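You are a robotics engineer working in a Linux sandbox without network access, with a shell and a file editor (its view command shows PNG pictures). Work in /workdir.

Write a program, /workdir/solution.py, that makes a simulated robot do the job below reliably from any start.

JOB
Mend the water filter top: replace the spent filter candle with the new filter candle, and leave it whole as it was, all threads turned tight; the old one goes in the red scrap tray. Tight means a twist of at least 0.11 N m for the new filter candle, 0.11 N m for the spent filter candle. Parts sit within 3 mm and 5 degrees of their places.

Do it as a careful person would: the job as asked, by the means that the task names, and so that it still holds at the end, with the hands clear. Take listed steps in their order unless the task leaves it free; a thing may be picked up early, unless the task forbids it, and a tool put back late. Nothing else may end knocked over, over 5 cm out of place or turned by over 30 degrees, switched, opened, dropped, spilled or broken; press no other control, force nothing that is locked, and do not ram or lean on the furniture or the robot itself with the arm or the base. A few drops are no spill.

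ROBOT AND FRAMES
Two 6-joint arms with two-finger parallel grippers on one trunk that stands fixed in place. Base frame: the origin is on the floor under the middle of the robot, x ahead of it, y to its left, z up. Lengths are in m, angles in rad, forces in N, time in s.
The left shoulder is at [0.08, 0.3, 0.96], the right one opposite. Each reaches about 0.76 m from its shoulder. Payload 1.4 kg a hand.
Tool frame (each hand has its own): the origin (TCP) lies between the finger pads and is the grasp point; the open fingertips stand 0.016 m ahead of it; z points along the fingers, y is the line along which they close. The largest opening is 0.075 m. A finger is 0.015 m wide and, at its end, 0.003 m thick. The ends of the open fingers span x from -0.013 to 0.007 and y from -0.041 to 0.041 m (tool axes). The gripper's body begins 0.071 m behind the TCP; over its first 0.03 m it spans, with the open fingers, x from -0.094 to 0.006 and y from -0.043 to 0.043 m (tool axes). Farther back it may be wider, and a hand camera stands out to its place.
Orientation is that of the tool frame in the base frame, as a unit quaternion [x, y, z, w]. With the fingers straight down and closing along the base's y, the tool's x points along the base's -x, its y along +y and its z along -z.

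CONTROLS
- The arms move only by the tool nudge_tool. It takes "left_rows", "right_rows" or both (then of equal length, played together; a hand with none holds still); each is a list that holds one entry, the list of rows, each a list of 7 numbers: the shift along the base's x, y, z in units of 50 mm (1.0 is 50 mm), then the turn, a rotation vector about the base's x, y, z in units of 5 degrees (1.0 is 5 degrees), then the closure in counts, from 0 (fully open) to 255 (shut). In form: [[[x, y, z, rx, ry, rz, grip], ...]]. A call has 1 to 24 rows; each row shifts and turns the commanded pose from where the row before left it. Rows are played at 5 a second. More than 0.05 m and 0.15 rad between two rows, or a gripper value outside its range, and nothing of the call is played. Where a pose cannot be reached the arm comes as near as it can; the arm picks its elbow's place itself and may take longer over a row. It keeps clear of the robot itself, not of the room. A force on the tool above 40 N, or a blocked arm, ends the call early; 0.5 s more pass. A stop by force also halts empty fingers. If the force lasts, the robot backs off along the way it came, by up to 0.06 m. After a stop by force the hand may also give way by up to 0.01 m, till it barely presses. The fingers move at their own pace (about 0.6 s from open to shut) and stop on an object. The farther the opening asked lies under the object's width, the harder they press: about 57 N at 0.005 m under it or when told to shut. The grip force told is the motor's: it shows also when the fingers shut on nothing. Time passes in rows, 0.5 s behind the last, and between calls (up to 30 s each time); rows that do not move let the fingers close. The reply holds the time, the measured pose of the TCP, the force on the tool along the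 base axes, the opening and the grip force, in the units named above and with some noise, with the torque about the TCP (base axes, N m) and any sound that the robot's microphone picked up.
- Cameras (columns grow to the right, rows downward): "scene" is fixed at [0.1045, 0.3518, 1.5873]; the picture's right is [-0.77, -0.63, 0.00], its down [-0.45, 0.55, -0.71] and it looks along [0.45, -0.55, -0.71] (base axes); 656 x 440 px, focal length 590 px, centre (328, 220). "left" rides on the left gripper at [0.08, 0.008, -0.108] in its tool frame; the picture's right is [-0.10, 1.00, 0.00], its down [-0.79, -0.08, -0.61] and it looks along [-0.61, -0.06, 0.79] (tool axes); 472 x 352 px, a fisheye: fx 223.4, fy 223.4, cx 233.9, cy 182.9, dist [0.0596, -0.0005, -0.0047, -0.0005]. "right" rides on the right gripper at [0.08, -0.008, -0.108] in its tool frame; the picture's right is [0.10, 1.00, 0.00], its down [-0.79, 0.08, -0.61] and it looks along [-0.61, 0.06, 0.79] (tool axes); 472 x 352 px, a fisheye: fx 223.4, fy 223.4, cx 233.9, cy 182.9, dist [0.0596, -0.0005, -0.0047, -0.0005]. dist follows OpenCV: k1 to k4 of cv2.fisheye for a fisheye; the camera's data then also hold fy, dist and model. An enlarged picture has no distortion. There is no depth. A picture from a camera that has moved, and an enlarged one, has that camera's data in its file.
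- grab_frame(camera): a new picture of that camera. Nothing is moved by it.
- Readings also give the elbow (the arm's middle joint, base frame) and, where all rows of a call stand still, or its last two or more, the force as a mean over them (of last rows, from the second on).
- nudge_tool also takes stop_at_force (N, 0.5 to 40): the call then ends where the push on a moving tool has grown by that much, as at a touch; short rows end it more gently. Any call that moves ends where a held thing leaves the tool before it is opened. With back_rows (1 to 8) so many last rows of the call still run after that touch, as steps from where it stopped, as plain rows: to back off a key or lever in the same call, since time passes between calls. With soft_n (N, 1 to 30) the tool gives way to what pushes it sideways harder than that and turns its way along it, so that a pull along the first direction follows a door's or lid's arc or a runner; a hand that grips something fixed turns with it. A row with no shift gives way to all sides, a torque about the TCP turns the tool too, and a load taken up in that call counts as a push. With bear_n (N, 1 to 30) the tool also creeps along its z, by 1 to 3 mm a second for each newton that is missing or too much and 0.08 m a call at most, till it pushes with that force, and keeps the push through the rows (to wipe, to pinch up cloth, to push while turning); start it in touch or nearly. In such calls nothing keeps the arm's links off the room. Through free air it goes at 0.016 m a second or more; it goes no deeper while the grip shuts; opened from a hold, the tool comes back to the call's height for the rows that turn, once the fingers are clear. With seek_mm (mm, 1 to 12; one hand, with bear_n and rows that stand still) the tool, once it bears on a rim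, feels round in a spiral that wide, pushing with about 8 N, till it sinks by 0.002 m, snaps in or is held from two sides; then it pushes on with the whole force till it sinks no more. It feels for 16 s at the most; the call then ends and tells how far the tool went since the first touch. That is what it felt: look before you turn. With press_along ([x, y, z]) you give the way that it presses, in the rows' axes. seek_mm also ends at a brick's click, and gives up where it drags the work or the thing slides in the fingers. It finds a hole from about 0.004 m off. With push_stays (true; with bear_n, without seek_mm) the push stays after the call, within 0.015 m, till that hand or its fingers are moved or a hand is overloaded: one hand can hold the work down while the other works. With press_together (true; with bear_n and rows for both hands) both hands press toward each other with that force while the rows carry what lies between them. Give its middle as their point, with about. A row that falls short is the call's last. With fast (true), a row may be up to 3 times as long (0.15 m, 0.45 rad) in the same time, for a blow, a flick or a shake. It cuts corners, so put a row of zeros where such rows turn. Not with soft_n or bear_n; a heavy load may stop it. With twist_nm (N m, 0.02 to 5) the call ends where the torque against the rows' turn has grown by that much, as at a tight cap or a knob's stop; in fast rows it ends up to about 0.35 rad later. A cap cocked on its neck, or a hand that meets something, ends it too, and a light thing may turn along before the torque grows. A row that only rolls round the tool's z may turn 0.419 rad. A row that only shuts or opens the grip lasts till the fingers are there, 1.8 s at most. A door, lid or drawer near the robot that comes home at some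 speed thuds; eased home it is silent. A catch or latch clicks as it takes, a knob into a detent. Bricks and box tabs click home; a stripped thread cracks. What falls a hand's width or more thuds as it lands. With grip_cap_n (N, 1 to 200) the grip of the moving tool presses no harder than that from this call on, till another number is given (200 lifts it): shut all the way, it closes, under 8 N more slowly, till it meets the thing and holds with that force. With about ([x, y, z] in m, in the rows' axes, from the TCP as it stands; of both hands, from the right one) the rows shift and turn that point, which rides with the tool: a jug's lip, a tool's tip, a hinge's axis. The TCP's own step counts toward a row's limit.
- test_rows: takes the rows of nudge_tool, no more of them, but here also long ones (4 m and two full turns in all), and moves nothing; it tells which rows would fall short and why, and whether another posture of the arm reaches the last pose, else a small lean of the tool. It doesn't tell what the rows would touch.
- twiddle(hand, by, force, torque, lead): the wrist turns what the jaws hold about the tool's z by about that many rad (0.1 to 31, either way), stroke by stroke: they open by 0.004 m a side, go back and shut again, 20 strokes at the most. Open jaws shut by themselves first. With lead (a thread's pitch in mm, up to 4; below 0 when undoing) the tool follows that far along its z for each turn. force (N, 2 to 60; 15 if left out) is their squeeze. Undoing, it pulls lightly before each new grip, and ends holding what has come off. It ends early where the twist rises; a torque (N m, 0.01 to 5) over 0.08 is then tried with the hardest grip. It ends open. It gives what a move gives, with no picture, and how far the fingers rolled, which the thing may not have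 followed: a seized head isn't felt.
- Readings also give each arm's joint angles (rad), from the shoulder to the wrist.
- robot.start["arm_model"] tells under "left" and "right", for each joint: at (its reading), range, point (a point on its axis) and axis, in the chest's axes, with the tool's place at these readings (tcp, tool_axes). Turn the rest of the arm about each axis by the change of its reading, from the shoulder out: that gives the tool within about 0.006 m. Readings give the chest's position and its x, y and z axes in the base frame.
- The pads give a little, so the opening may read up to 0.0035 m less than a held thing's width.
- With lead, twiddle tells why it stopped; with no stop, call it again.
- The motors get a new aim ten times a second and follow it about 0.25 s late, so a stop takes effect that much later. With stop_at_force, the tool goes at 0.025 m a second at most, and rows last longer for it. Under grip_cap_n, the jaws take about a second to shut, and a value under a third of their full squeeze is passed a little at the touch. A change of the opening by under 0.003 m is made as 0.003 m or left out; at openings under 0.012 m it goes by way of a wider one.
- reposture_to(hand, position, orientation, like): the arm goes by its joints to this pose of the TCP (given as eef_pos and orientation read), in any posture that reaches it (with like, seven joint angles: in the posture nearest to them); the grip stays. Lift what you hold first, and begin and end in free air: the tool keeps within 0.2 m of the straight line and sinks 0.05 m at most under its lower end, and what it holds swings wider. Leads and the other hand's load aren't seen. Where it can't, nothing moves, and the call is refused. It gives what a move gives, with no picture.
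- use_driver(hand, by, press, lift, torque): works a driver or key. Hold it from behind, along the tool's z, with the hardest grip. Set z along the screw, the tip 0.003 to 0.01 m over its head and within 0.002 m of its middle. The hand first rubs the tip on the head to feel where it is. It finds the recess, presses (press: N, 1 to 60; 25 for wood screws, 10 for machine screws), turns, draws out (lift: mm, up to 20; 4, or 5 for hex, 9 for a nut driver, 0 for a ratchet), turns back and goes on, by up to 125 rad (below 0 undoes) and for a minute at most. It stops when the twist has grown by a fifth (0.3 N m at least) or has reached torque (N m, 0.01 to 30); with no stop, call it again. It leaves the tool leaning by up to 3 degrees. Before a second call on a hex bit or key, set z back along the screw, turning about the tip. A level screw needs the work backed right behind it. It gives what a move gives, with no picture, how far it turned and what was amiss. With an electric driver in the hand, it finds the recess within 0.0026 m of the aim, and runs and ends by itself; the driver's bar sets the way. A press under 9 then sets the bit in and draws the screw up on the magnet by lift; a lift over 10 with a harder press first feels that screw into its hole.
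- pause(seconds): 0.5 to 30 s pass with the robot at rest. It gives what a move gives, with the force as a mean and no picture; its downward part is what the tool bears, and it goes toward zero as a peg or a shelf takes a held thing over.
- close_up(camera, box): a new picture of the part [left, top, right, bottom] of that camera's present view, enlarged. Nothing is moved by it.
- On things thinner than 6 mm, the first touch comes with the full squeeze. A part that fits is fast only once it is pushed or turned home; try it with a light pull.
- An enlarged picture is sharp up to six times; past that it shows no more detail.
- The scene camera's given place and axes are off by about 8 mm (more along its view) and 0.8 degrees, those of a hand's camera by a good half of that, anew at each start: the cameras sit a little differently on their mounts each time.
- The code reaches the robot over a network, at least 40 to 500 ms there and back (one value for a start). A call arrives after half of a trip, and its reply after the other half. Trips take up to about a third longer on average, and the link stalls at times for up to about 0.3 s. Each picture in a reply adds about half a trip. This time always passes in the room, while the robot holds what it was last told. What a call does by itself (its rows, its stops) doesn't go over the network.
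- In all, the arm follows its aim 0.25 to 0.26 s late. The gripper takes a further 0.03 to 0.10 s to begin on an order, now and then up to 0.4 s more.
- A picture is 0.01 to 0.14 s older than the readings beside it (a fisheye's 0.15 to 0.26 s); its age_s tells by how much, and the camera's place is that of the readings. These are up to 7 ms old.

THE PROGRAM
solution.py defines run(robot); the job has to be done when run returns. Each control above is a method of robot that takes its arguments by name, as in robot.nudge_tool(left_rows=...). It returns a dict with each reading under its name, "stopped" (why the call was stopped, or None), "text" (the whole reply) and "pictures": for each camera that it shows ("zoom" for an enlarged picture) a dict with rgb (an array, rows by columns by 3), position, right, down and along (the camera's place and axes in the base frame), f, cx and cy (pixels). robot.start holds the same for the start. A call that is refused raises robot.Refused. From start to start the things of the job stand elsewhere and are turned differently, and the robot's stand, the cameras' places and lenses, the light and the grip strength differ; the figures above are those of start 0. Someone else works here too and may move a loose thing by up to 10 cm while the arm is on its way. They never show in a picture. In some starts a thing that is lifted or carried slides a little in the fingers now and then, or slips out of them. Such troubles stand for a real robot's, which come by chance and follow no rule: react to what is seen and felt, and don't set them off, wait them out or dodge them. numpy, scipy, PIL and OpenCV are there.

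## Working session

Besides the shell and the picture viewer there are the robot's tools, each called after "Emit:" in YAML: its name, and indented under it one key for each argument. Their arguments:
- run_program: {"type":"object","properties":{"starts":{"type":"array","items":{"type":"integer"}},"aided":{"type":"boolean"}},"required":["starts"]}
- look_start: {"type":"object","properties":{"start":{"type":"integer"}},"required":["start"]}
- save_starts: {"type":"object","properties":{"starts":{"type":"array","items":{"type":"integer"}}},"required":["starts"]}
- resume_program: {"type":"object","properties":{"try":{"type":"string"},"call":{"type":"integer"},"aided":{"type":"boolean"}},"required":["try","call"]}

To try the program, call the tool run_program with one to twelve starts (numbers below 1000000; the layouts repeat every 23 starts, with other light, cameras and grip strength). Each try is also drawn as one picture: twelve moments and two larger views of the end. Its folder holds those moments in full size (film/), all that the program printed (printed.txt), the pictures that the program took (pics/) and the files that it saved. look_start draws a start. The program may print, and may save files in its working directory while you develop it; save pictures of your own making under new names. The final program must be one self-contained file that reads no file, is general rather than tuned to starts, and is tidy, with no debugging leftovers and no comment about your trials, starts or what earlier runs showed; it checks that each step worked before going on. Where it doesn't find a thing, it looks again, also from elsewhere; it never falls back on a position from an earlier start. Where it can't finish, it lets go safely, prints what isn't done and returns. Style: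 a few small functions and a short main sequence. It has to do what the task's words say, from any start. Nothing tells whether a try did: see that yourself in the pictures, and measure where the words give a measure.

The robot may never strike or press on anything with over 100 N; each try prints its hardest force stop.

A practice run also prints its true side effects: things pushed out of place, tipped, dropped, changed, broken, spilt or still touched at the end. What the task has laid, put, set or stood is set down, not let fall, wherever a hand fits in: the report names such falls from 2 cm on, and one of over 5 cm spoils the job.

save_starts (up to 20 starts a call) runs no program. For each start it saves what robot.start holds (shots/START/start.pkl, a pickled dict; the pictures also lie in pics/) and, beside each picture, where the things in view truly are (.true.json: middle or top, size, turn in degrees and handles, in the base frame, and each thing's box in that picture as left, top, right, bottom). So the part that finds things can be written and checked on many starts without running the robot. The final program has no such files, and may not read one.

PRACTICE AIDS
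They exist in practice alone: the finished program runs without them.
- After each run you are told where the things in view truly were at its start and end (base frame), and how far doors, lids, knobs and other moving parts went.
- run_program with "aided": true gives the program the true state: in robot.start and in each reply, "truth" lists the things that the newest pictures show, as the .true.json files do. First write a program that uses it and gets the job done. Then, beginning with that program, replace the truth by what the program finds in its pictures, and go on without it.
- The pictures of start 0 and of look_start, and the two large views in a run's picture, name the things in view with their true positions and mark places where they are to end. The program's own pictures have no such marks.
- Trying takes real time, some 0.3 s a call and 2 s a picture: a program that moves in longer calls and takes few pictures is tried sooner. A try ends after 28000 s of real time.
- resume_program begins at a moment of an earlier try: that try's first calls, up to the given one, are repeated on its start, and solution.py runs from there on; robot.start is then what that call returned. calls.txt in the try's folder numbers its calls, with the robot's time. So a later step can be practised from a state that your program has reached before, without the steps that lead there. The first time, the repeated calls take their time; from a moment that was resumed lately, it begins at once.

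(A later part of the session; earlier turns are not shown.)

```bash
cd /workdir; cat src/d_parts.py
```

```text
# ---------------------------------------------------------------- the things

BLACK, CREAM, PLAIN = (-1, 0, 0), (0.9, 0, 0.4), (0, 0, 0)  # contrasts, as tint() gives them; plain takes any
GREEN, BLUE, RED, WOOD = (-0.3, 0, 0.9), (0, 1, 0), (-0.3, 0, -0.95), (0, -1, 0)
PAD = pose((0.002, 0, -0.008))  # the tool's pose from the middle of the pads


def cross2(u, v):
    return u[..., 0] * v[..., 1] - u[..., 1] * v[..., 0]


def grip_at(height, lean):
    """The tool's pose in a part's frame, with the pads at that height (mm) and the fingers leant (degrees)."""
    return pointing(height / 1000 * UP, 0, lean * DEG) @ PAD


class Box:
    """A rectangular thing with its origin below the middle of its top, which lies at `height`."""

    def __init__(self, name, size, height, colour):
        self.name, self.size, self.height, self.colour = name, np.array(size), height, colour
        self.radius, self.least = norm(self.size[:2]) / 2, 0.6

    def outline(self, eye):
        corners = np.array([[1, 1, 0], [-1, 1, 0], [-1, -1, 0], [1, -1, 0], [1, 1, 0]]) * self.size / 2
        sides = []
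        for a, b in zip(corners, corners[1:]):
            level = (self.height - self.size[2] * ((eye - (a + b) / 2) @ (a + b) > 0)) * UP
            sides.append(polyline([a + level, b + level], self.colour, 40))
        return np.vstack(sides)


class Part:
    """A round part. Its profile runs from the middle of its foot, the origin, to the middle of its
    top: radius and height in mm, and the colour of the face that begins there. `seat` is its height
    in the chamber, `entry` the height over that at which it is lined up, `width` its width at the
    grip, `least` the share of its outline that has to show."""

    def __init__(self, name, profile, grip=None, width=0, seat=0, entry=0, least=0.7):
        self.name, self.grip, self.least = name, grip, least
        self.width, self.seat, self.entry = np.array([width, seat, entry]) / 1000
        self.corners = np.array([corner[:2] for corner in profile]) / 1000
        self.colours = np.array([corner[2] for corner in profile[:-1]], float)
        self.radius, self.height = self.corners.max(0)

    def plumbed(self, at):
        """The standing part's pose set upright about its upper end, which a picture places best."""
        upper = 0.8 * self.height * UP
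        return pose(apply(at, upper) - upper, turn_of(at) * UP)

    def hides(self, points, eye):
        """Which of the points lie behind the part."""
        ray = points[:, None] + np.geomspace(0.002, 0.2, 14)[:, None] * unit(eye - points)[:, None]
        ray = np.dstack([norm(ray[..., :2]), ray[..., 2]])[:, :, None]
        a, b, c, d = ray[:, :-1], ray[:, 1:], self.corners[:-1], self.corners[1:]
        return ((cross2(b - a, c - a) * cross2(b - a, d - a) < 0)
                & (cross2(d - c, a - c) * cross2(d - c, b - c) < 0)).any((1, 2))

    def outline(self, eye):
        """Samples of the edges that show from the eye: rims, creases and flanks."""
        away, toward = norm(eye[:2]) + 1e-9, np.arctan2(eye[1], eye[0])
        slopes = unit(np.diff(self.corners, axis=0))
        level = cross2([0, eye[2]] - self.corners[:-1], slopes)
        samples = []
        for k, (corner, slope, colour) in enumerate(zip(self.corners, slopes, self.colours)):
            if slope[1] * away > abs(level[k]):
                spread = np.arccos(-level[k] / (slope[1] * away))
                ends = self.corners[k:k + 2]
                for side in (1, -1):
                    flank = [circle(*end, toward + side * spread) for end in ends[::side]]
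                    samples.append(polyline(flank, colour, int(norm(ends[1] - ends[0]) / 0.003) + 1))
            if k:
                angles = np.linspace(-np.pi, np.pi, int(20 + 700 * corner[0]), endpoint=False)
                before, after = (slopes[j, 1] * away * np.cos(angles) + level[j] > 0 for j in (k - 1, k))
                contrast = np.outer(after, colour) - np.outer(before, self.colours[k - 1])
                rim = (before != after) & (cross2(slopes[k - 1], slope) > 0)
                crease = before & after & (contrast.any(1) | (slopes[k - 1] @ slope < 0.3))
                along = circle(1, 0, toward + angles + np.pi / 2)
                samples.append(np.c_[circle(*corner, toward + angles), along, unit(contrast)][rim | crease])
        samples = np.vstack(samples)
        return samples[~self.hides(samples[:, :3], eye)]


def circle(radius, height, angle):
    return np.stack(np.broadcast_arrays(radius * np.cos(angle), radius * np.sin(angle), height), -1)


def candle_of(name, width):
    return Part(name, [(0, 0, BLACK), (5.8, 0, BLACK), (5.8, 9.3, BLACK), (28.5, 9.3, BLACK), (28.5, 16.7, BLACK),
                       (26.4, 16.7, PLAIN), (26.4, 56.5, PLAIN), (23.2, 64, PLAIN), (12, 67.9, PLAIN), (0, 69.1)],
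                grip_at(53, 20), width, seat=13.5, entry=15, least=0.55)


BOARD = Box("work board", (0.34, 0.88, 0.012), 0, WOOD)
TRAY = Box("scrap tray", (0.15, 0.1, 0.025), 0.03, RED)
CHAMBER = Part("chamber",
               [(0, 0, PLAIN), (84.6, 0, PLAIN), (84.6, 121.7, PLAIN), (83.6, 121.7, PLAIN), (83.6, 11, PLAIN),
                (29, 11, BLACK), (29, 22.6, BLACK), (9.4, 22.6, (-1.5, 0, 0)), (0, 15)], least=0.45)
LID = Part("lid",
           [(0, 0, PLAIN), (92, 0, PLAIN), (92, 8.6, PLAIN), (45, 28, PLAIN), (10.8, 31, BLACK),
            (12.6, 36.6, BLACK), (12.6, 47.2, BLACK), (10, 49.8, BLACK), (0, 49.8)],
           grip_at(43.5, 30), width=25.3, seat=117, entry=14)
DISH = Part("strainer dish",
            [(0, 0, CREAM), (75, 0, CREAM), (80, 17.5, CREAM), (88.9, 17.5, CREAM), (88.9, 18.6, CREAM),
             (77.7, 18.6, CREAM), (74.2, 1, CREAM), (25, 1, CREAM), (25, 18.5, CREAM), (23.3, 18.6, GREEN),
             (23.3, 30, GREEN), (20.8, 34.8, GREEN), (16.5, 34.8, (-0.3, 0, 0)), (0, 34.8)],
            grip_at(17, 30), width=52.8, seat=105, entry=10, least=0.62)
CAGE = Part("candle cage",
            [(0, 0, BLUE), (33.6, 0, BLUE), (33.6, 78.1, BLUE), (10.7, 78.1, BLUE), (10.7, 94, BLUE), (0, 94)],
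            grip_at(90, 30), width=20.8, seat=10, entry=28)
SPENT, FRESH = candle_of("spent candle", 52), candle_of("new candle", 50.7)


# ---------------------------------------------------------------- finding them

SAFE = 0.2  # a hand at this height clears everything on the board
RUN_UP = np.array([1.5, 0, 0, 0, 1.5, 1.5]) * DEG  # takes up the play of the unloaded joints the same way at each look


def refine(view, thing, guess, doubt=None, reaches=(12, 8, 5, 3, 2)):
    """A thing's pose near a guess that is good to `doubt` (mm, degrees), and the share of its outline seen."""
    if doubt is None:
        plumb = abs(guess[2, :3])
        doubt = np.r_[5 - 2 * plumb, (1 + 9 * (plumb > 0.9)) * [1, 1, 0.01 if isinstance(thing, Part) else 1]]
    seen = inv(view.camera) @ guess
    x, _, share = fit(view, thing.outline, lambda x: seen @ pose(x[:3], x[3:]),
                      np.diag((doubt * np.repeat([0.001, DEG], 3)) ** 2), reaches)
    return guess @ pose(x[:3], x[3:]), share


def clearest(fits):
    return max(fits, key=lambda found: found[1])


def square(half, pitch):
    """Level shifts on a grid."""
    line = np.arange(-half, half + 1) * pitch
    return np.array([(x, y, 0) for x in line for y in line])


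def search(view, thing, guesses):
    """Slide each guess over a small level square and refine those that meet the picture's edges best."""
    shifts, ranked = square(4, 0.005), []
    for guess in guesses:
        seen = inv(view.camera) @ guess
        samples = thing.outline(inv(seen)[:3, 3])
        samples = samples[::len(samples) // 60 + 1]
        points = apply(seen, samples[:, :3]) + (shifts @ view.camera[:3, :3])[:, None]
        pixels, across = view.across(points, samples[:, 3:6] @ seen[:3, :3].T)
        strength = strength_of(view.sample(pixels + 2.5 * across), view.sample(pixels - 2.5 * across), samples[:, 6:])
        scores = (np.minimum(strength, 0.3) * view.sees(pixels)).mean(1)
        ranked.append((scores.max(), stepped(guess, shifts[scores.argmax()])))
    best = [guess for _, guess in sorted(ranked, key=lambda entry: -entry[0])[:5]]
    found = [refine(view, thing, guess, reaches=(8, 5, 3, 2)) for guess in best]
    return clearest(found + [refine(view, thing, guesses[0], reaches=(5, 3, 2))])


def hide_load(view, arm):
    """Leave out the pixels that the part in the hand covers."""
    if arm.load:
        points = np.vstack([circle(*corner, np.arange(36) * 10 * DEG) for corner in arm.load.corners])
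        pixels = view.pixels(apply(inv(arm.hold @ arm.mount), points))
        view.cover(cv2.convexHull(pixels.astype(np.float32)))
    return view


def viewpoint(arm, point, turn=0.0):
    """A tool pose from which the camera sees a point well, past what the hand holds."""
    facing, level = arm.heading(point) + turn, clear_height(arm)
    for lean in np.arange(10, 60, 4) * DEG:
        if arm.load:
            foot = (-0.35 * lean, -0.1, level - arm.hold[2, 3] - point[2])
            goal = pose(point, facing * UP) @ pose(foot) @ arm.hold
        else:
            goal = pointing(point, facing, lean) @ pose((-0.01, 0, -max(0.13, (level - point[2]) / np.cos(lean))))
        if arm.room(goal) > 0.05:
            break
    return goal


def look_from(arm, goal):
    travel(arm, arm.placed(arm.solve(goal, arm.rest)[0] - RUN_UP))
    arm.move(goal)
    return hide_load(arm.look(), arm)


def whitest_spot(arm):
    """Look over the board left of the chamber, where nothing is as white as the new candle."""
    spots = np.mgrid[-0.2:0.14:0.005, -0.08:0.52:0.005, 0:1].T[0]
    views = [look_from(arm, viewpoint(arm, np.array([-0.08, y, 0]))) for y in (0.15, 0.36)]
    white = np.max([view.whiteness(spots + FRESH.radius * UP) for view in views], 0)
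    return spots.reshape(-1, 3)[cv2.blur(white, (11, 11)).argmax()]


def other_candle(view, thing, at):
    """The two candles have the same outline, but only the new one is white."""
    white = view.whiteness(apply(at, circle(0.012, 0.045, np.arange(6)))).max() > 80
    return thing is (SPENT if white else FRESH)


def find(arm, thing, guesses, confirm=True):
    """Look for a thing at its likely poses, then farther round them and from other places."""
    for aside in (0, 0, 0), (0, -0.12, 0), (0, 0.12, 0), (-0.12, 0, 0):
        aim = apply(guesses[0], thing.height * UP) + aside
        view = look_from(arm, viewpoint(arm, aim))
        for shifts in square(0, 0), square(3, 0.045):
            at, share = search(view, thing, [stepped(guess, shift) for guess in guesses for shift in shifts])
            if share > thing.least and not other_candle(view, thing, at):
                far = norm(apply(at, thing.height * UP) - aim) > 0.05
                return find(arm, thing, [at], False) if far and confirm else at
    raise Trouble(f"the {thing.name} is not to be found")
```

```bash
cd /workdir; cat src/e_job.py
```

```text
# ---------------------------------------------------------------- handling

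LYING, TIPPED = 94.5 * DEG, 22 * DEG  # a loose candle rests on its side, or on its stub and the edge of its foot
MIDDLE = FRESH.height / 2 * UP
ASIDE = np.array([(0, 0, 0), (2, 0, 0), (-2, 0, 0), (0, 2, 0), (0, -2, 0)]) / 1000  # tried in turn where a part sticks


def upright(arm, point, turn=0.0):
    """The pose of a standing part that faces away from the arm's shoulder."""
    return pose(point, (arm.heading(point) + turn) * UP)


def resting(point, heading, tilt=LYING):
    """The pose of a candle that rests with its middle over a point and its dome toward the heading."""
    height = ((FRESH.corners - MIDDLE[1:]) @ [np.sin(tilt), -np.cos(tilt)]).max()
    return pose(point + height * UP, heading * UP) @ pose(turn=(0, tilt, 0)) @ pose(-MIDDLE)


def all_round(point, *tilts):
    """The ways in which a loose candle may rest at a point; by the board's edge, either end may hang down."""
    if off_board(point) > -0.03:
        point, tilts = point - BOARD.size[2] * UP, (*tilts, *np.array([72, 83, 108]) * DEG)
    return [resting(point, turn, tilt) for turn in np.arange(0, 360, 20) * DEG for tilt in tilts]


def off_board(points):
    return (abs(points[..., :2]) - BOARD.size[:2] / 2).max(-1)


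def over(thing, at, places):
    """Whether a pose lies over a thing."""
    return norm(step(places[thing], at)[:2]) < 0.75 * thing.radius


def clear_height(arm):
    """The tool's height at which the hand and its load pass over the chamber."""
    return max(0.155, arm.load.seat + 0.065) + arm.load.grip[2, 3] if arm.load else SAFE


def travel(arm, goal, **options):
    """Go up, gently at first, then across and down."""
    start = arm.placed(arm.target)
    level = clear_height(arm) if norm(step(start, goal)[:2]) > 0.08 else max(start[2, 3], goal[2, 3])
    rise, fall = level - start[2, 3], level - goal[2, 3]
    up = [raised(start, rise * share) for share in (0.1, 0.3, 1)] if rise > 0.01 else []
    across = [raised(goal, fall)] if fall > 0.01 else []
    arm.move(*up, *across, goal, **options)


def opening_for(part):
    return max(part.width + 0.013, 0.05)


def close_on(arm, part, at, grip):
    """Grip a part; the fingers bring it into the plane between them."""
    arm.move(at @ grip, pace=0.5, within=0.0013)
    arm.jaws(0)
    if abs(arm.gap() - part.width) > 0.003:
        raise Trouble(f"the fingers missed the {part.name}")
    arm.load, arm.hold = part, stepped(grip, step(grip, inv(at) @ arm.where()) * [1, 0, 1, 0, 1, 0])


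def pick(arm, part, at, grip, away=0.04 * UP):
    """Stop short of a part, look where it is, and grip it."""
    arm.jaws(opening_for(part))
    for _ in range(3):
        travel(arm, stepped(at @ grip, away), within=0.003)
        seen, share = search(arm.look(), part, [at])
        if share < 0.6 * part.least:
            raise Trouble(f"the {part.name} is not where it was")
        shift = step(at, seen)[:3]
        at = seen if abs(at[2, 2]) < 0.5 else stepped(at, shift)
        if norm(shift) < 0.008:
            break
    close_on(arm, part, at, grip)
    return at


def take(arm, part, places):
    """Find a standing part and grip it, unless it is in the hand."""
    if not arm.load:
        places[part] = find(arm, part, [upright(arm, places[part][:3, 3])])
        places[part] = pick(arm, part, upright(arm, places[part][:3, 3]), part.grip)


def check_hold(arm):
    """Measure how the part sits in the fingers, along which it may have slid; returns the rest of the picture."""
    part, view = arm.load, arm.look()
    if abs(arm.gap() - part.width) > 0.004:
        raise Trouble(f"the {part.name} has left the fingers")
    swing = 0.7 if part in (SPENT, FRESH) else 3  # a candle's outline hardly shows its lean
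    guesses = [stepped(arm.carried(), slide * arm.where()[:3, 2]) for slide in (0, 0.007, 0.014)]
    at, share = clearest(refine(view, part, guess, (3, 1, 4, 0.7, swing, 0.1)) for guess in guesses)
    if share > 0.6 * part.least:
        arm.hold = inv(at) @ arm.where()
    return hide_load(view, arm)


def hover(arm, goal, height):
    travel(arm, raised(goal, height) @ arm.hold, within=0.003)
    return check_hold(arm)


def insert(arm, goal):
    """Line the held part up and lower it till it is just over its goal; tells whether it got there."""
    tool = raised(goal, 0.0015) @ arm.hold
    arm.move(raised(tool, arm.load.entry), pace=0.5, within=0.0015)
    arm.push(tool, pace=0.25)
    miss = step(tool, arm.where())
    if miss[2] < 0.008 and norm(miss[:2]) > 0.001:
        arm.move(raised(tool, max(miss[2], 0)), within=0.0012, tries=3)
    return miss[2] < 0.008


def let_go(arm, away=0.045 * UP):
    opening = opening_for(arm.load) if arm.load else min(arm.gap() + 0.013, OPEN)
    here, arm.load = arm.where(), None
    arm.jaws(opening)
    arm.move(stepped(here, away), pace=0.6)


def set_down(arm, goal, places):
    """Lower the held part till it rests, let go and see that it stays."""
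    part, tool = arm.load, goal @ arm.hold
    arm.move(raised(tool, 0.015), pace=0.5, within=0.004)
    arm.push(raised(tool, -0.001), pace=0.25, press=1)
    arm.relax()
    places[part] = arm.carried()
    let_go(arm)
    places[part], share = refine(arm.look(), part, places[part], (5, 5, 4, 3, 3, 0.1))
    if share < 0.6 * part.least:
        raise Trouble(f"the {part.name} has not stayed where it was put")


def free_spot(arm, part, places, wish):
    """The level spot nearest to the wish that has room round it and is easy to reach."""
    spots = square(50, 0.01) + [0, round(wish[1], 2), 0]
    beside = abs(spots[:, 1]) > BOARD.size[1] / 2 + part.radius + 0.012
    spots[beside, 2] = -BOARD.size[2]
    free = (beside | (abs(spots[:, 1]) < BOARD.size[1] / 2 - 0.025)) & (abs(spots[:, 0] + 0.025) < 0.12)
    free &= norm(spots[:, :2] - arm.shoulder()) > 0.27
    for thing, at in places.items():
        if thing is not part:
            free &= norm(spots[:, :2] - at[:2, 3]) > thing.radius + part.radius + 0.015
    for spot in sorted(spots[free], key=lambda spot: norm(spot - wish)):
        if arm.room(upright(arm, spot) @ part.grip) > 0.12:
            return spot
    raise Trouble(f"there is no room for the {part.name}")


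def set_aside(arm, places):
    """Stand the held part beside the chamber."""
    goal = upright(arm, free_spot(arm, arm.load, places, places[CHAMBER][:3, 3] + PARKING.get(arm.load, (0, 0.3, 0))))
    hover(arm, goal, 0.025)
    set_down(arm, goal, places)


def line_up(arm, thing, places):
    """Hold a candle over a thing and look at both; returns the point of the board under the thing's middle."""
    view = hover(arm, upright(arm, places[thing][:3, 3]), 0.1)
    at, share = search(view, thing, [places[thing]])
    if share < thing.least:
        raise Trouble(f"the {thing.name} is not where it was")
    return footprint(at)[:3, 3]


# ---------------------------------------------------------------- a lying candle

END_FOR_END = pose(0.072 * UP, (np.pi, 0, 0))
SIDE_GRIPS = [flip @ grip_at(36, lean) for flip in (END_FOR_END, pose()) for lean in (115, 107, 90, 72)]
GIVING_GRIPS = [grip_at(36, lean) for lean in (115, 107)]  # these leave the dome free for the other hand
HAND = np.array([(x, y, -0.071) for x in np.linspace(-0.094, 0.006, 4) for y in (-0.043, 0, 0.043)]  # its body,
                + [(x, y, -0.035) for x in (-0.04, 0.006) for y in (-0.05, 0.05)]  # fingers
                + [(x, y, -0.095) for x in (0.05, 0.1) for y in (-0.02, 0.02)])  # and camera, from below


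def clearance(tool, part, places):
    """How far the hand stays from the other things, and from whatever stands round the board."""
    points = apply(tool, HAND)
    gaps = [np.maximum(0.05 - off_board(points), points[:, 2] - 0.1)]
    for thing, at in places.items():
        if thing is not part:
            x, y, z = apply(inv(at), points).T
            gaps.append(np.maximum(np.hypot(x, y) - thing.radius, z - thing.height) - 0.01)
    return np.min(gaps)


def ease(arm, tool, part, places):
    """How easily the hand comes down to a pose; below zero where it is out of reach or cramped."""
    return min(arm.room(tool, raised(tool, 0.045)), 10 * clearance(tool, part, places), 0.25)


def best_grip(arm, part, at, grips, places):
    """The easiest of these grips on a lying candle: its ease, the candle's pose and the grip."""
    options = []
    for spin in 0, 15, -15:
        spun = at @ pose(turn=spin * DEG * UP)
        options += [(ease(arm, spun @ grip, part, places) - abs(spin) / 200, spun, grip) for grip in grips]
    return max(options, key=lambda option: option[0])


def pick_lying(arm, part, places, grips=SIDE_GRIPS):
    score, at, grip = best_grip(arm, part, places[part], grips, places)
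    if score < -0.3:
        raise Trouble(f"the {part.name} lies out of reach")
    return pick(arm, part, at, grip, 0.05 * UP)


def lay_down(arm, places):
    """Lay the new candle on the board so that it is easy to pick up again."""
    spots = [free_spot(arm, FRESH, places, np.array([0, y, 0])) for y in (0.3, 0.34, 0.26)]
    goals = [resting(spot, arm.heading(spot) + turn * DEG) for spot in spots for turn in (80, -80, 95, -95)]
    goal = max(goals, key=lambda goal: min(ease(arm, goal @ arm.hold, FRESH, places),
                                           best_grip(arm, FRESH, goal, GIVING_GRIPS, places)[0]))
    arm.move(raised(arm.where(), 0.09), pace=0.6)
    arm.move(*arm.swing(raised(goal, 0.09) @ arm.hold))
    set_down(arm, goal, places)


# ---------------------------------------------------------------- turning the candle

STROKES = 6  # half turns that the thread takes
TIGHT = 0.2  # N m over the friction: well past what is asked, where the candle has met its seat


def headings(start, end):
    return np.linspace(start, end, int(abs(end - start) / 8) + 2)[1:] * DEG


def twist(arm, axis, start, end, press):
    """Turn the held candle, pressing down so that the chamber stays; returns the torque at the end."""
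    arm.push(*[upright(arm, axis, turn) @ arm.hold for turn in headings(start, end)], press=press)
    return abs(arm.read("torque")[2])


def regrip(arm, axis, start, end):
    """Open, swing back round the standing candle and grip it again."""
    part, arm.load = arm.load, None
    arm.relax()
    arm.jaws(opening_for(part))
    arm.move(*[upright(arm, axis, turn) @ part.grip for turn in headings(start, end)])
    close_on(arm, part, upright(arm, axis, end * DEG), part.grip)


def comes_off(arm, axis):
    """Pull lightly at the candle, and lift it if it feels free; set it back unless the chamber is seen to stay."""
    arm.relax()
    here, sag, chamber = arm.where(), arm.sag, pose(axis * [1, 1, 0])
    arm.push(raised(here, 0.014), pace=0.4)
    arm.call("pause", seconds=0.5)
    if arm.read("contact_force")[2] > -4.5:
        arm.move(raised(here, 0.04), pace=0.4, within=0.003)
        view = hide_load(arm.look(), arm)
        seen, _ = clearest(search(view, CHAMBER, [raised(chamber, rise)]) for rise in (0, 0.04))
        if seen[2, 3] < 0.02:
            return True
    arm.sag = sag
    arm.push(here, pace=0.4)
    return False


# ---------------------------------------------------------------- the steps

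PARKING = {LID: (-0.14, -0.34, 0), DISH: (-0.11, -0.15, 0), CAGE: (-0.14, 0, 0)}  # wished for, from the chamber
COVERS = DISH, LID  # these can shift on the chamber's rim, so they are centred by sight
TRAY_FLOOR = 0.004 * UP
MEETING = pose((0.42, 0, 0.93), (40 * DEG, 0, 0)) @ pose(turn=-75 * DEG * UP)  # the candle's pose, base frame


def calibrate(arm, places, other):
    """Learn the camera's place on the hand, the joints' offsets and the board's place."""
    travel(other, other.home(outward=0.12))
    travel(arm, arm.home())
    if places:
        arm.errors = arm.known = np.r_[np.zeros(6), other.errors[6:]]
        arm.doubt = np.diag(np.r_[JOINT_DOUBT, 0.012, 0.012, 0.004] ** 2)
    calibrate_mount(arm, arm.look(hide=False))
    find_board(arm, arm.look())
    seen = 0
    for x, y, turn in (-0.12, 0.15, 0), (-0.06, 0.33, 60), (-0.06, 0.33, -60):
        goal = viewpoint(arm, arm.mirror * (x, y, 0), arm.mirror[1] * turn * DEG) @ pose(-0.04 * UP)
        seen += calibrate_joints(arm, look_from(arm, goal))
    if seen < 2:
        raise Trouble("the work board is not to be made out")


def survey(arm, places):
    """Find the tray, and the filter top by its lid."""
    places[TRAY] = footprint(find(arm, TRAY, [pose((0, 0.05, 0), turn * UP) for turn in np.arange(0, 180, 12) * DEG]))
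    places[CHAMBER] = footprint(find(arm, LID, [pose((0, -BOARD.size[1] / 4, LID.seat))]))


def take_out(arm, places, seats, part):
    """Grip a part; the first time, note how its seat lies to the chamber, as seen from afar and from close by."""
    if part in seats:
        return take(arm, part, places)
    seen = part.plumbed(find(arm, part, [upright(arm, places[CHAMBER][:3, 3] + part.seat * UP)]))
    if part is LID or norm(step(places[CHAMBER], seen)[:2]) > 0.006:
        places[CHAMBER] = footprint(seen)
    places[part] = pick(arm, part, upright(arm, seen[:3, 3]), part.grip)
    if norm(step(seen, places[part])[:2]) > 0.012:
        raise Trouble(f"the {part.name} has been moved")
    middle = footprint(seen) if part in COVERS else places[CHAMBER]
    seats[part] = [step(middle, at)[:3] for at in (seen, places[part])]


def lift_out(arm, places, seats, part):
    """Lift a part off its seat and stand it beside the chamber."""
    take_out(arm, places, seats, part)
    set_aside(arm, places)


def unscrew(arm, places, seats):
    """Undo the spent candle, half a turn at a time, till it comes off."""
    begun = SPENT in seats
    take_out(arm, places, seats, SPENT)
    seats[FRESH] = seats[SPENT]
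    axis, start, press = footprint(places[SPENT])[:3, 3] + SPENT.seat * UP, 0, 12
    for stroke in range(2 * STROKES):
        if stroke or not begun:
            press = 12 if twist(arm, axis, start, 90, press) > TIGHT else 2
        if (begun or stroke >= STROKES) and comes_off(arm, axis):
            return arm.move(upright(arm, axis + 0.06 * UP) @ arm.hold)
        axis, start = axis + min(0.001, SPENT.seat + 0.006 - axis[2]) * UP, -90
        regrip(arm, axis, 90, -90)
    raise Trouble("the spent candle does not come off")


def scrap(arm, places):
    """Put the spent candle in the tray, and see that it is there."""
    if arm.load or over(CHAMBER, places[SPENT], places):
        take(arm, SPENT, places)
        stand_in_tray(arm, places)
    else:
        gather_fallen(arm, places)
    places[TRAY] = footprint(find(arm, TRAY, [places[TRAY]]))
    if not over(TRAY, places[SPENT] @ pose(MIDDLE), places):
        raise Trouble("the spent candle is not in the tray")


def stand_in_tray(arm, places):
    """Set the candle down leaning as it will rest: sideways, or toward the robot where the tray is far."""
    places[TRAY] = footprint(find(arm, TRAY, [places[TRAY]]))
    point = line_up(arm, TRAY, places) + TRAY_FLOOR
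    for turn in np.arange(90, 181, 15) * DEG:
        goal = resting(point, arm.heading(point) + turn, TIPPED) @ pose(turn=-turn * UP)
        if arm.room(raised(goal, 0.05) @ arm.hold) > 0:
            break
    arm.move(raised(goal, 0.05) @ arm.hold, within=0.006)
    set_down(arm, goal, places)


def gather_fallen(arm, places):
    """Look where the spent candle has got to, and bring it to the tray unless it is there."""
    at = places[SPENT] = find(arm, SPENT, all_round(footprint(places[SPENT])[:3, 3], LYING, TIPPED))
    if over(TRAY, at @ pose(MIDDLE), places):
        return
    if at[2, 2] > 0.5:
        pick(arm, SPENT, at @ pose(turn=turn_of(inv(at) @ upright(arm, at[:3, 3])) * UP), SPENT.grip)
        return stand_in_tray(arm, places)
    at = pick_lying(arm, SPENT, places)
    goal = stepped(at, step(footprint(at @ pose(MIDDLE)), places[TRAY])[:3] + TRAY_FLOOR)
    hover(arm, goal, 0.05)
    set_down(arm, goal, places)


def fetch(arm, places):
    """Pick up the new candle ready to hand it over; where it lies badly for that, lay it down anew first."""
    for _ in range(3):
        places[FRESH] = find(arm, FRESH, all_round(whitest_spot(arm), LYING))
        if best_grip(arm, FRESH, places[FRESH], GIVING_GRIPS, places)[0] > 0.01:
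            pick_lying(arm, FRESH, places, GIVING_GRIPS)
            return arm.move(raised(arm.where(), 0.06), pace=0.6)
        pick_lying(arm, FRESH, places)
        lay_down(arm, places)
    raise Trouble("the new candle lies out of reach")


def hand_over(taker, places, giver):
    """The right hand takes the new candle by its dome, with its fingers across those of the left."""
    if not giver.load:
        fetch(giver, places)
    giver.move(*giver.swing(pose(giver.errors[6:]) @ MEETING @ giver.hold), within=0.004)
    check_hold(giver)
    at = giver.carried() @ pose(turn=90 * DEG * UP)
    taker.move(*taker.swing(stepped(at @ FRESH.grip, 0.08 * at[:3, 2])))
    pick(taker, FRESH, at, FRESH.grip, 0.035 * at[:3, 2])
    let_go(giver, -0.07 * giver.where()[:3, 2])
    giver.move(*giver.swing(giver.home()))
    taker.move(*taker.swing(viewpoint(taker, places[CHAMBER][:3, 3] + CHAMBER.height * UP)))


def start_thread(arm, places, other):
    """Set the new candle's stub into the hole and give a quarter turn, till a pull shows that the thread has taken."""
    if not arm.load and FRESH in places and over(CHAMBER, places[FRESH], places):
        take(arm, FRESH, places)
        if not comes_off(arm, places[FRESH][:3, 3]):
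            return let_go(arm, 0.03 * UP)
    elif not arm.load:
        hand_over(arm, places, other)
    places[CHAMBER] = footprint(find(arm, CHAMBER, [places[CHAMBER]]))
    for aside in ASIDE:
        seat = line_up(arm, CHAMBER, places) + FRESH.seat * UP
        axis = seat + aside + 0.006 * UP
        if insert(arm, upright(arm, axis)):
            twist(arm, axis, 0, -90, press=5)
            if not comes_off(arm, seat):
                places[FRESH] = upright(arm, axis)
                return let_go(arm, 0.03 * UP)
    raise Trouble("the thread of the new candle does not take")


def tighten(arm, places, strokes):
    """Screw the candle down, the last of it in small steps, till the torque has grown and stays so.

    `strokes` counts the half turns, also across attempts.
    """
    take(arm, FRESH, places)
    axis, start, torques = footprint(places[FRESH])[:3, 3] + (FRESH.seat + 0.005) * UP, 0, []
    for stroke in strokes:
        size, press = (start + 90, 5) if stroke < STROKES - 1 else (6, 10)
        for end in range(start - size, -91, -size):
            torques.append(twist(arm, axis, end + size, end, press))
            tight = min(np.median(torques), 0.08) + TIGHT
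            if torques[-1] > tight and twist(arm, axis, end, end - 2, press=10) > tight:
                arm.relax()
                return let_go(arm, 0.03 * UP)
        axis, start = axis - min(0.001, axis[2] - FRESH.seat) * UP, 90
        regrip(arm, axis, -90, 90)
    raise Trouble("the new candle does not get tight")


def follow_chamber(arm, places, seats, top):
    """Look where the chamber stands now, by the part that is uppermost in it; a loose part counts for less."""
    expected = upright(arm, places[CHAMBER][:3, 3] + seats[top][0])
    places[top] = top.plumbed(find(arm, top, [expected]))
    shift, sight = step(expected, places[top])[:3], step(arm.where() @ arm.mount, raised(places[top], top.height))[:3]
    shift -= sight * shift[2] / sight[2]  # along the line of sight to the known height
    weight = 1 if norm(shift) > 0.004 else {FRESH: 1, CAGE: 0.5, DISH: 0}[top]
    places[CHAMBER] = stepped(places[CHAMBER], weight * shift)


def seat_part(arm, places, goal):
    if not any(insert(arm, stepped(goal, aside)) for aside in ASIDE):
        raise Trouble(f"the {arm.load.name} does not go down")
    places[arm.load] = arm.carried()
    let_go(arm)


def put_back(arm, places, seats, part, below):
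    """Bring a part back over the one below it, and shift it till it sits in the middle."""
    if arm.load or over(CHAMBER, places[part], places):
        lift_out(arm, places, seats, part)
    follow_chamber(arm, places, seats, below)
    take(arm, part, places)
    seat, goal = (upright(arm, places[CHAMBER][:3, 3] + offset) for offset in seats[part])
    hover(arm, goal, max(0.04, 0.1 - part.seat))
    for leeway in np.linspace(0.0012, 0.0024, 7) if part in COVERS else (0.004, 0.005):
        if not arm.load:
            pick(arm, part, upright(arm, places[part][:3, 3]), part.grip)
        seat_part(arm, places, goal)
        places[part] = find(arm, part, [seat])
        miss = step(part.plumbed(places[part]), seat)
        if norm(miss[:2]) < leeway and abs(miss[2]) < 0.005 and norm(places[part][:2, 2]) < 4.5 * DEG:
            return
        goal[:2, 3] += 0.7 * np.clip(miss[:2], -0.005, 0.005)
    raise Trouble(f"the {part.name} does not sit right")


def back_off(arm, places):
    """After a failed step: lift a part that is under way, and let go of anything else."""
    part = arm.load
    under_way = part and norm(step(places[part], arm.carried())[:3]) > 0.012
    if under_way and abs(arm.gap() - part.width) < 0.004:
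        return arm.move(raised(arm.where(), 0.03), pace=0.5)
    if under_way:
        at = footprint(arm.carried())
        places[part] = raised(places[CHAMBER], part.seat) if over(CHAMBER, at, places) else at
    if part or arm.grip == 255:
        let_go(arm)


def attempt(task, arms, places):
    for tries_left in 2, 1, 0:
        try:
            return task()
        except Trouble as trouble:
            print(trouble)
            for arm in arms:
                back_off(arm, places)
            if not tries_left:
                raise


def withdraw(arm, places):
    """Set down what the hand still holds, and take the hand away."""
    try:
        if arm.load:
            (lay_down if arm.side == "left" else set_aside)(arm, places)
        travel(arm, arm.home())
    except Trouble as trouble:
        print(f"The {arm.side} hand is not clear: {trouble}")


def run(robot):
    readings, places, seats = dict(robot.start), {}, {}
    right, left = arms = Arm(robot, "right", readings), Arm(robot, "left", readings)
    steps = [
        ("set up the right arm", calibrate, right, left),
        ("find the filter top", survey, right),
        ("take off the lid", lift_out, right, seats, LID),
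        ("take out the dish", lift_out, right, seats, DISH),
        ("take out the cage", lift_out, right, seats, CAGE),
        ("unscrew the spent candle", unscrew, right, seats),
        ("put it in the scrap tray", scrap, right),
        ("set up the left arm", calibrate, left, right),
        ("fit the new candle", start_thread, right, left),
        ("screw it tight", tighten, right, iter(range(2 * STROKES))),
        ("put back the cage", put_back, right, seats, CAGE, FRESH),
        ("put back the dish", put_back, right, seats, DISH, CAGE),
        ("put back the lid", put_back, right, seats, LID, DISH),
    ]
    try:
        while steps:
            _, task, arm, *more = steps[0]
            attempt(lambda: task(arm, places, *more), arms, places)
            del steps[0]
    except Trouble as trouble:
        print(f"Stopped: {trouble}. Not done:", "; ".join(name for name, *_ in steps))
    for arm in arms:
        withdraw(arm, places)
```

```bash
cd /workdir; tail -32 runs/025_start194/dev.txt | cut -c1-260; tail -50 runs/025_start194/calls.txt | cut -c1-200; ls runs/025_start194/pics | tail -12; cat dev/rec2.py; cat dev/inj1.py
```

```text
175 310 unscrew.twist PUSH 2 at [  -0.6 -205.3   79.8] miss [ 0.1  1.2 -0.1] e [ 0.  -0.1  0.2 -0.2 -0.5 -0.4] F [-3.   0.2  2.5] Tz -0.04 g52.1
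176 312 unscrew.comes_off RELAX [  -0.4 -205.1   80.2] T[   1. -201.   54.] y2 t0
177 313 unscrew.comes_off PUSH  at [  -4.  -205.3   85.1] miss [3.5 0.2 9.1] e [ 0.  -0.9 -0.4  0.3 -0.  -0.1] F [ 0.1 -0.3 -1.3] Tz -0.02 g52.1
180 317 unscrew.comes_off MOVE short [2.1 0.2 3.1] [ 0.1 -0.7  0. ] room 0.28 at [  -2.5 -205.3  117.1] miss [2.1 0.2 3.1] e [-0.1 -0.4 -0.  -0.3 -0.  -0.1] F [ 0.3  0.8 -3.1] Tz -0.06 g52.1
182 318 unscrew.comes_off.clearest SEE chamber 0.60 [  -1.5 -201.1   63.5] tilt [0.1 0.9] T[   1. -201.   61.] y-89 t0 
182 318 unscrew.comes_off.clearest SEE chamber 0.33 [ -20.7 -199.4  100.5] tilt [0.3 0.6] T[   1. -201.   61.] y-89 t0 
182 318 unscrew OFF True at [  -2.5 -205.3  117.1] miss [2.1 0.2 3.1] e [-0.1 -0.4 -0.  -0.3 -0.  -0.1] F [-0.8 -0.9 -2.5] Tz -0.02 g52.1 T[   1. -201.   61.] y-89 t0
184 325 scrap.stand_in_tray.find.travel !! stopped in row 8 (right hand): the held thing left the tool; the commanded pose is now the measured one ['heard: thud']
186 328  BACK right stopped in row 8 (right hand): the held thing left the tool; the commanded pose is now the measured one
186 328  BACK left stopped in row 8 (right hand): the held thing left the tool; the commanded pose is now the measured one
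190 333 scrap.gather_fallen.find SEE spent c 0.57 [ -20.1 -149.4   36. ] tilt [-16.4 -11.3] T[   2. -198.   55.] y-93 t18 T[   1. -201.   61.] y-89 t0
190 333 scrap.gather_fallen.find SEE spent c 0.78 [  19.7 -190.7   34.2] tilt [-21.6  -0.5] T[   2. -198.   55.] y-93 t18 T[   1. -201.   61.] y-89 t0
194 346 scrap.gather_fallen.find.find SEE spent c 0.45 [   2.2 -200.7   35.1] tilt [-21.5  -0.5] T[   2. -198.   55.] y-93 t18 T[   1. -201.   61.] y-89 t0
194 346 scrap.gather_fallen.find.find SEE spent c 0.49 [ -52.6 -182.7   28.3] tilt [-23.2   0.9] T[   2. -198.   55.] y-93 t18 T[   1. -201.   61.] y-89 t0
198 352 scrap.gather_fallen.find.find SEE spent c 0.43 [  13.4 -187.    45.1] tilt [-20.9  -0.4] T[   2. -198.   55.] y-93 t18 T[   1. -201.   61.] y-89 t0
198 352 scrap.gather_fallen.find.find SEE spent c 0.48 [ -64.2 -243.4   32.7] tilt [-22.3  -1.2] T[   2. -198.   55.] y-93 t18 T[   1. -201.   61.] y-89 t0
202 358 scrap.gather_fallen.find.find SEE spent c 0.60 [  23.1 -200.5   36. ] tilt [-21.1   3.2] T[   2. -198.   55.] y-93 t18 T[   1. -201.   61.] y-89 t0
207 365 scrap.gather_fallen.pick SEE spent c 0.00 [  48.7 -182.2   40.2] tilt [-21.    3.4] T[   2. -198.   55.] y-93 t18 T[   1. -201.   61.] y-89 t0
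207 365  BACK right the spent candle is not where it was
207 365  BACK left the spent candle is not where it was
211 371 scrap.take.find SEE spent c 0.35 [  13.3 -182.    38.8] tilt [-0.3 -0.3] T[   2. -198.   55.] y-93 t18 T[   1. -201.   61.] y-89 t0
211 371 scrap.take.find SEE spent c 0.43 [  -2.3 -197.6   43.9] tilt [-2.3  1.8] T[   2. -198.   55.] y-93 t18 T[   1. -201.   61.] y-89 t0
215 377 scrap.take.find SEE spent c 0.60 [   2.3 -194.    55.7] tilt [-1.3  2.9] T[   2. -198.   55.] y-93 t18 T[   1. -201.   61.] y-89 t0
219 382 scrap.take.find.find SEE spent c 0.52 [  -8.1 -199.3   64. ] tilt [-2.3  2.7] T[   2. -198.   55.] y-93 t18 T[   1. -201.   61.] y-89 t0
219 382 scrap.take.find.find SEE spent c 0.52 [  -8.1 -199.3   64. ] tilt [-2.3  2.7] T[   2. -198.   55.] y-93 t18 T[   1. -201.   61.] y-89 t0
223 388 scrap.take.find.find SEE spent c 0.71 [   1.  -195.8   57.5] tilt [-2.4  5.9] T[   2. -198.   55.] y-93 t18 T[   1. -201.   61.] y-89 t0
225 392 scrap.take.pick.travel MOVE short [ 0.7 -1.6 -2.9] [-0.   0.6 -0.3] room 0.77 at [  -2.8 -198.2  125.9] miss [ 0.7 -1.6 -2.9] e [-0.2  0.7 -0.5  0.4 -0.   0. ] F [-0.1  0.   1.7] Tz 0.04 g64.8
227 393 scrap.take.pick SEE spent c 0.36 [  -6.3 -198.9   61.6] tilt [-0.7  2. ] T[   2. -198.   55.] y-93 t18 T[   1. -201.   61.] y-89 t0
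230 397 scrap.take.pick SEE spent c 0.36 [  -7.9 -201.5   65.1] tilt [-0.4  1.4] T[   2. -198.   55.] y-93 t18 T[   1. -201.   61.] y-89 t0
234 404 scrap.take.pick.close_on !! stopped in row 1 (right hand): the held thing left the tool; the commanded pose is now the measured one []
236 407  BACK right stopped in row 1 (right hand): the held thing left the tool; the commanded pose is now the measured one
236 407  BACK left stopped in row 1 (right hand): the held thing left the tool; the commanded pose is now the measured one
189 333.4 s pause
190 333.7 s grab_frame
191 343.7 s nudge_tool
192 345.1 s nudge_tool
193 346.3 s pause
194 346.5 s grab_frame
195 349.2 s nudge_tool
196 350.6 s nudge_tool
197 351.8 s pause
198 352.1 s grab_frame
199 355.6 s nudge_tool
200 356.9 s nudge_tool
201 358.2 s pause
202 358.4 s grab_frame
203 359.7 s nudge_tool
204 362.4 s nudge_tool
205 363.8 s nudge_tool
206 365.0 s pause
207 365.3 s grab_frame
208 368.4 s nudge_tool
209 369.8 s nudge_tool
210 371.0 s pause
211 371.2 s grab_frame
212 374.5 s nudge_tool
213 375.9 s nudge_tool
214 377.1 s pause
215 377.4 s grab_frame
216 379.6 s nudge_tool
217 380.9 s nudge_tool
218 382.2 s pause
219 382.4 s grab_frame
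220 385.5 s nudge_tool
221 386.8 s nudge_tool
222 388.1 s pause
223 388.3 s grab_frame
224 389.6 s nudge_tool
225 392.2 s nudge_tool
226 393.4 s pause
227 393.7 s grab_frame
228 395.3 s nudge_tool
229 396.6 s pause
230 396.8 s grab_frame
231 398.7 s nudge_tool
232 400.0 s nudge_tool
233 401.4 s nudge_tool
234 404.3 s nudge_tool
235 405.4 s nudge_tool
236 406.8 s nudge_tool
237 410.2 s nudge_tool
238 412.0 s nudge_tool
249_right.json
249_right.png
253_right.json
253_right.png
258_right.json
258_right.png
262_right.json
262_right.png
266_right.json
266_right.png
269_right.json
269_right.png


# ---- development recorder
import pickle as _pk, time as _tm, sys as _sys, traceback as _tb
np.set_printoptions(precision=1, suppress=True, linewidth=220)
_NAMES={'lid':'chamber lid','strainer dish':'strainer dish','candle cage':'candle cage','spent candle':'spent filter candle','new candle':'new filter candle','chamber':'filter chamber','scrap tray':'scrap tray'}
class Rec:
    def __init__(s, robot):
        s._r=robot; s.start=robot.start; s.Refused=robot.Refused; s.log=[('start',{},robot.start,0)]; s.truth={}; s.t0=_tm.time(); s._note(robot.start); s.views=[]; s.fits=[]; s.out=open('dev.txt','w'); s.rd=dict(robot.start); s.snaps=[]
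    def _note(s,rep):
        for t in rep.get('truth') or []: s.truth[t['name']]=t
    def __getattr__(s,name):
        def call(**kw):
            rep=getattr(s._r,name)(**kw); s._note(rep); s.rd.update(rep); s.log.append((name,kw,rep,_tm.time()-s.t0))
            snd=[l for l in rep.get('text','').split('\n') if 'sound' in l or 'heard' in l or 'microphone' in l]
            if rep.get('stopped') or snd: s.say('!!',rep.get('stopped'),snd)
            return rep
        return call
    def say(s,*a):
        st=[f.name for f in _tb.extract_stack()[:-1] if f.name in _TASKS]
        print(len(s.log)-1,'%.0f'%s.rd['time_s'],'.'.join(st),*a,file=s.out,flush=True)
    def true(s,thing):
        t=s.truth.get(_NAMES.get(thing.name)); b=s.truth.get('filter work board')
        if not t or not b or 'centre' not in t: return ''
        return 'T%s y%d t%d'%((np.array(t['centre'])-b['centre']+[0,0,.001])*1000,t['yaw'],t['tilt'])
_TASKS=[k for k,v in list(globals().items()) if callable(v) and getattr(v,'__module__','')==__name__ and k not in('attempt','run','look_from','search','refine','fit','Rec')]
_run=run
def run(robot):
    rec=Rec(robot); G=globals(); state={'depth':0}
    def wrap(name,after,owner=None):
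        old=getattr(owner,name) if owner else G[name]
        def new(*a,**k):
            state['depth']+=name=='search'
            try: r=old(*a,**k)
            finally: state['depth']-=name=='search'
            after(r,*a,**k); return r
        new.__name__=name
        setattr(owner,name,new) if owner else G.__setitem__(name,new)
    def looked(v,arm,**k):
        v.index=len(rec.log)-1; rec.views.append((v.index,'.'.join(f.name for f in _tb.extract_stack() if f.name in _TASKS),arm.side,v.camera,arm.mount,arm.gap()))
    def fitted(r,view,thing,guess,*a,**k):
        if state['depth']: return
        T,s=r; rec.fits.append((view.index,thing.name,T,s,guess if isinstance(guess,np.ndarray) else guess[0],np.packbits(view.usable),dict(rec.truth.get(_NAMES.get(thing.name)) or {})))
        c=apply(T,thing.height/2*UP)*1000; z=T[:3,2]
        rec.say('SEE',thing.name[:7],'%.2f'%s,c,'tilt',z[:2]/DEG if z[2]>.9 else 'az%.0f el%.0f'%(np.arctan2(z[1],z[0])/DEG,np.arcsin(z[2])/DEG),rec.true(thing),rec.true(CHAMBER) if thing not in(CHAMBER,TRAY) and abs(c[1]+200)<60 else '')
    def st(a): return 'at',a.where()[:3,3]*1000,'miss',step(a.where(),a.placed(a.target))[:3]*1000,'e',(a.target-a.joints())/DEG,'F',a.read('contact_force'),'Tz',a.read('torque')[2],'g%.1f'%(a.gap()*1000)
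    wrap('look',looked,Arm); wrap('refine',fitted); wrap('search',fitted)
    def pushed(r,a,*g,**k):
        if _sys._getframe(2).f_code.co_name not in('move','relax'): rec.say('PUSH',k.get('press',''),*st(a))
    wrap('push',pushed,Arm)
    def moved(r,a,*g,**k):
        m=step(a.where(),g[-1])
        if norm(m[:3])>max(min(k.get('within',1),.012),.002) or norm(m[3:])>3*DEG: rec.say('MOVE short',m[:3]*1000,m[3:]/DEG,'room %.2f'%a.room(g[-1]),*st(a))
    wrap('move',moved,Arm)
    wrap('close_on',lambda r,a,p,at,g: rec.say('GRIP',*st(a),'off',step(g,a.hold)[:3]*1000))
    wrap('calibrate_joints',lambda r,a,v: rec.say(a.side,r,a.errors[:6]/DEG,a.errors[6:]*1000))
    wrap('calibrate_mount',lambda r,a,v: rec.say(a.side,r,a.mount[:3,3]*1000))
    wrap('relax',lambda r,a: rec.say('RELAX',a.where()[:3,3]*1000,rec.true(a.load) if a.load else ''),Arm)
    wrap('comes_off',lambda r,a,x: rec.say('OFF',r,*st(a),rec.true(CHAMBER)))
    wrap('insert',lambda r,a,g: rec.say('INS',r,a.carried()[:3,3]*1000,'goal',g[:3,3]*1000,rec.true(a.load),rec.true(CHAMBER),'F',a.read('contact_force')))
    wrap('back_off',lambda r,a,p: rec.say('BACK',a.side,_sys.exc_info()[1]))
    try: _run(rec)
    finally:
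        print('calls',len(rec.log),'pictures',len(rec.views),'time',rec.rd['time_s'],'real %.0f'%(_tm.time()-rec.t0))
        _pk.dump(rec.log,open('log.pkl','wb')); _pk.dump({'views':rec.views,'fits':rec.fits},open('extra.pkl','wb'))

# ---- injected slips
_TRAYS=[(.532,-.123),(.516,.066),(.426,.114),(.502,-.084),(.547,-.108),(.41,.018),(.596,-.148),(.431,-.011),(.493,-.172),(.477,.004),(.421,.029),(.417,.002)]
_PLAN=[
 [('comes_off',FRESH,1,.035,1)],
 [('comes_off',SPENT,1,.03,1)],
 [('comes_off',SPENT,1,.015,1),('comes_off',FRESH,1,.02,1)],
 [],
 [('comes_off',FRESH,1,.04,1)],
 [],
 [('comes_off',SPENT,1,.04,1)],
 [],
 [],
 [('start_thread',FRESH,-1,.025,1)],
 [],
 [],
]
_MISS={3:(.1,.03,0),8:(-.02,.12,0),10:(.08,-.09,0)}
_run2=run
def run(robot):
    import traceback
    t=[x.get('top') or x['centre'] for x in robot.start['truth'] if 'scrap tray' in x['name']][0][:2]
    k=int(np.argmin(norm(np.array(_TRAYS)-t))); plan=list(_PLAN[k]); old=Arm.play
    if k in _MISS:
        lu=globals()['line_up']
        def once(arm,thing,places):
            globals()['line_up']=lu; print('inject miss'); return lu(arm,thing,places)+_MISS[k]
        globals()['line_up']=once
    def play(a,aims,**o):
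        if plan and a.load is plan[0][1] and not o:
            task,part,sign,h,inside=plan[0]; st=[f.name for f in traceback.extract_stack()]
            if task in st and not(task=='lift_out' and 'put_back' in st):
                c=a.carried(); A=[a.command]+aims; P=np.array([c[:3,3]+x[:3,3]-a.command[:3,3] for x in A]); r=norm(P[:,:2]-[0,-.2])
                if sign: H=sign*(P[:,2]-(part.seat if inside else .027*(a.side=='left'))-h); ok=(r<.05)==bool(inside)
                else: H=r-h-.03; ok=r>0
                for i in range(1,len(A)):
                    if H[i-1]<0<=H[i] and ok[i]:
                        del plan[0]; mid=stepped(A[i-1],step(A[i-1],A[i])*(-H[i-1]/(H[i]-H[i-1])))
                        old(a,A[1:i]+[mid]); a.robot.say('INJECT',part.name,a.carried()[:3,3]*1000); print('inject',task,part.name,sign,h)
                        a.grip=float(255*(1-(part.width+.012)/OPEN)); old(a,[mid,mid,mid]+([raised(mid,.01)]))
                        a.target=a.joints(); g=a.gap; a.gap=lambda:0.0; a.robot.say('FELL',a.robot.true(part))
                        ob=globals()['back_off']
                        def bo(arm,places):
                            ob(arm,places)
                            if arm is a: del a.gap; globals()['back_off']=ob
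                        globals()['back_off']=bo
                        raise Trouble('injected slip')
        return old(a,aims,**o)
    Arm.play=play
    _run2(robot)
```

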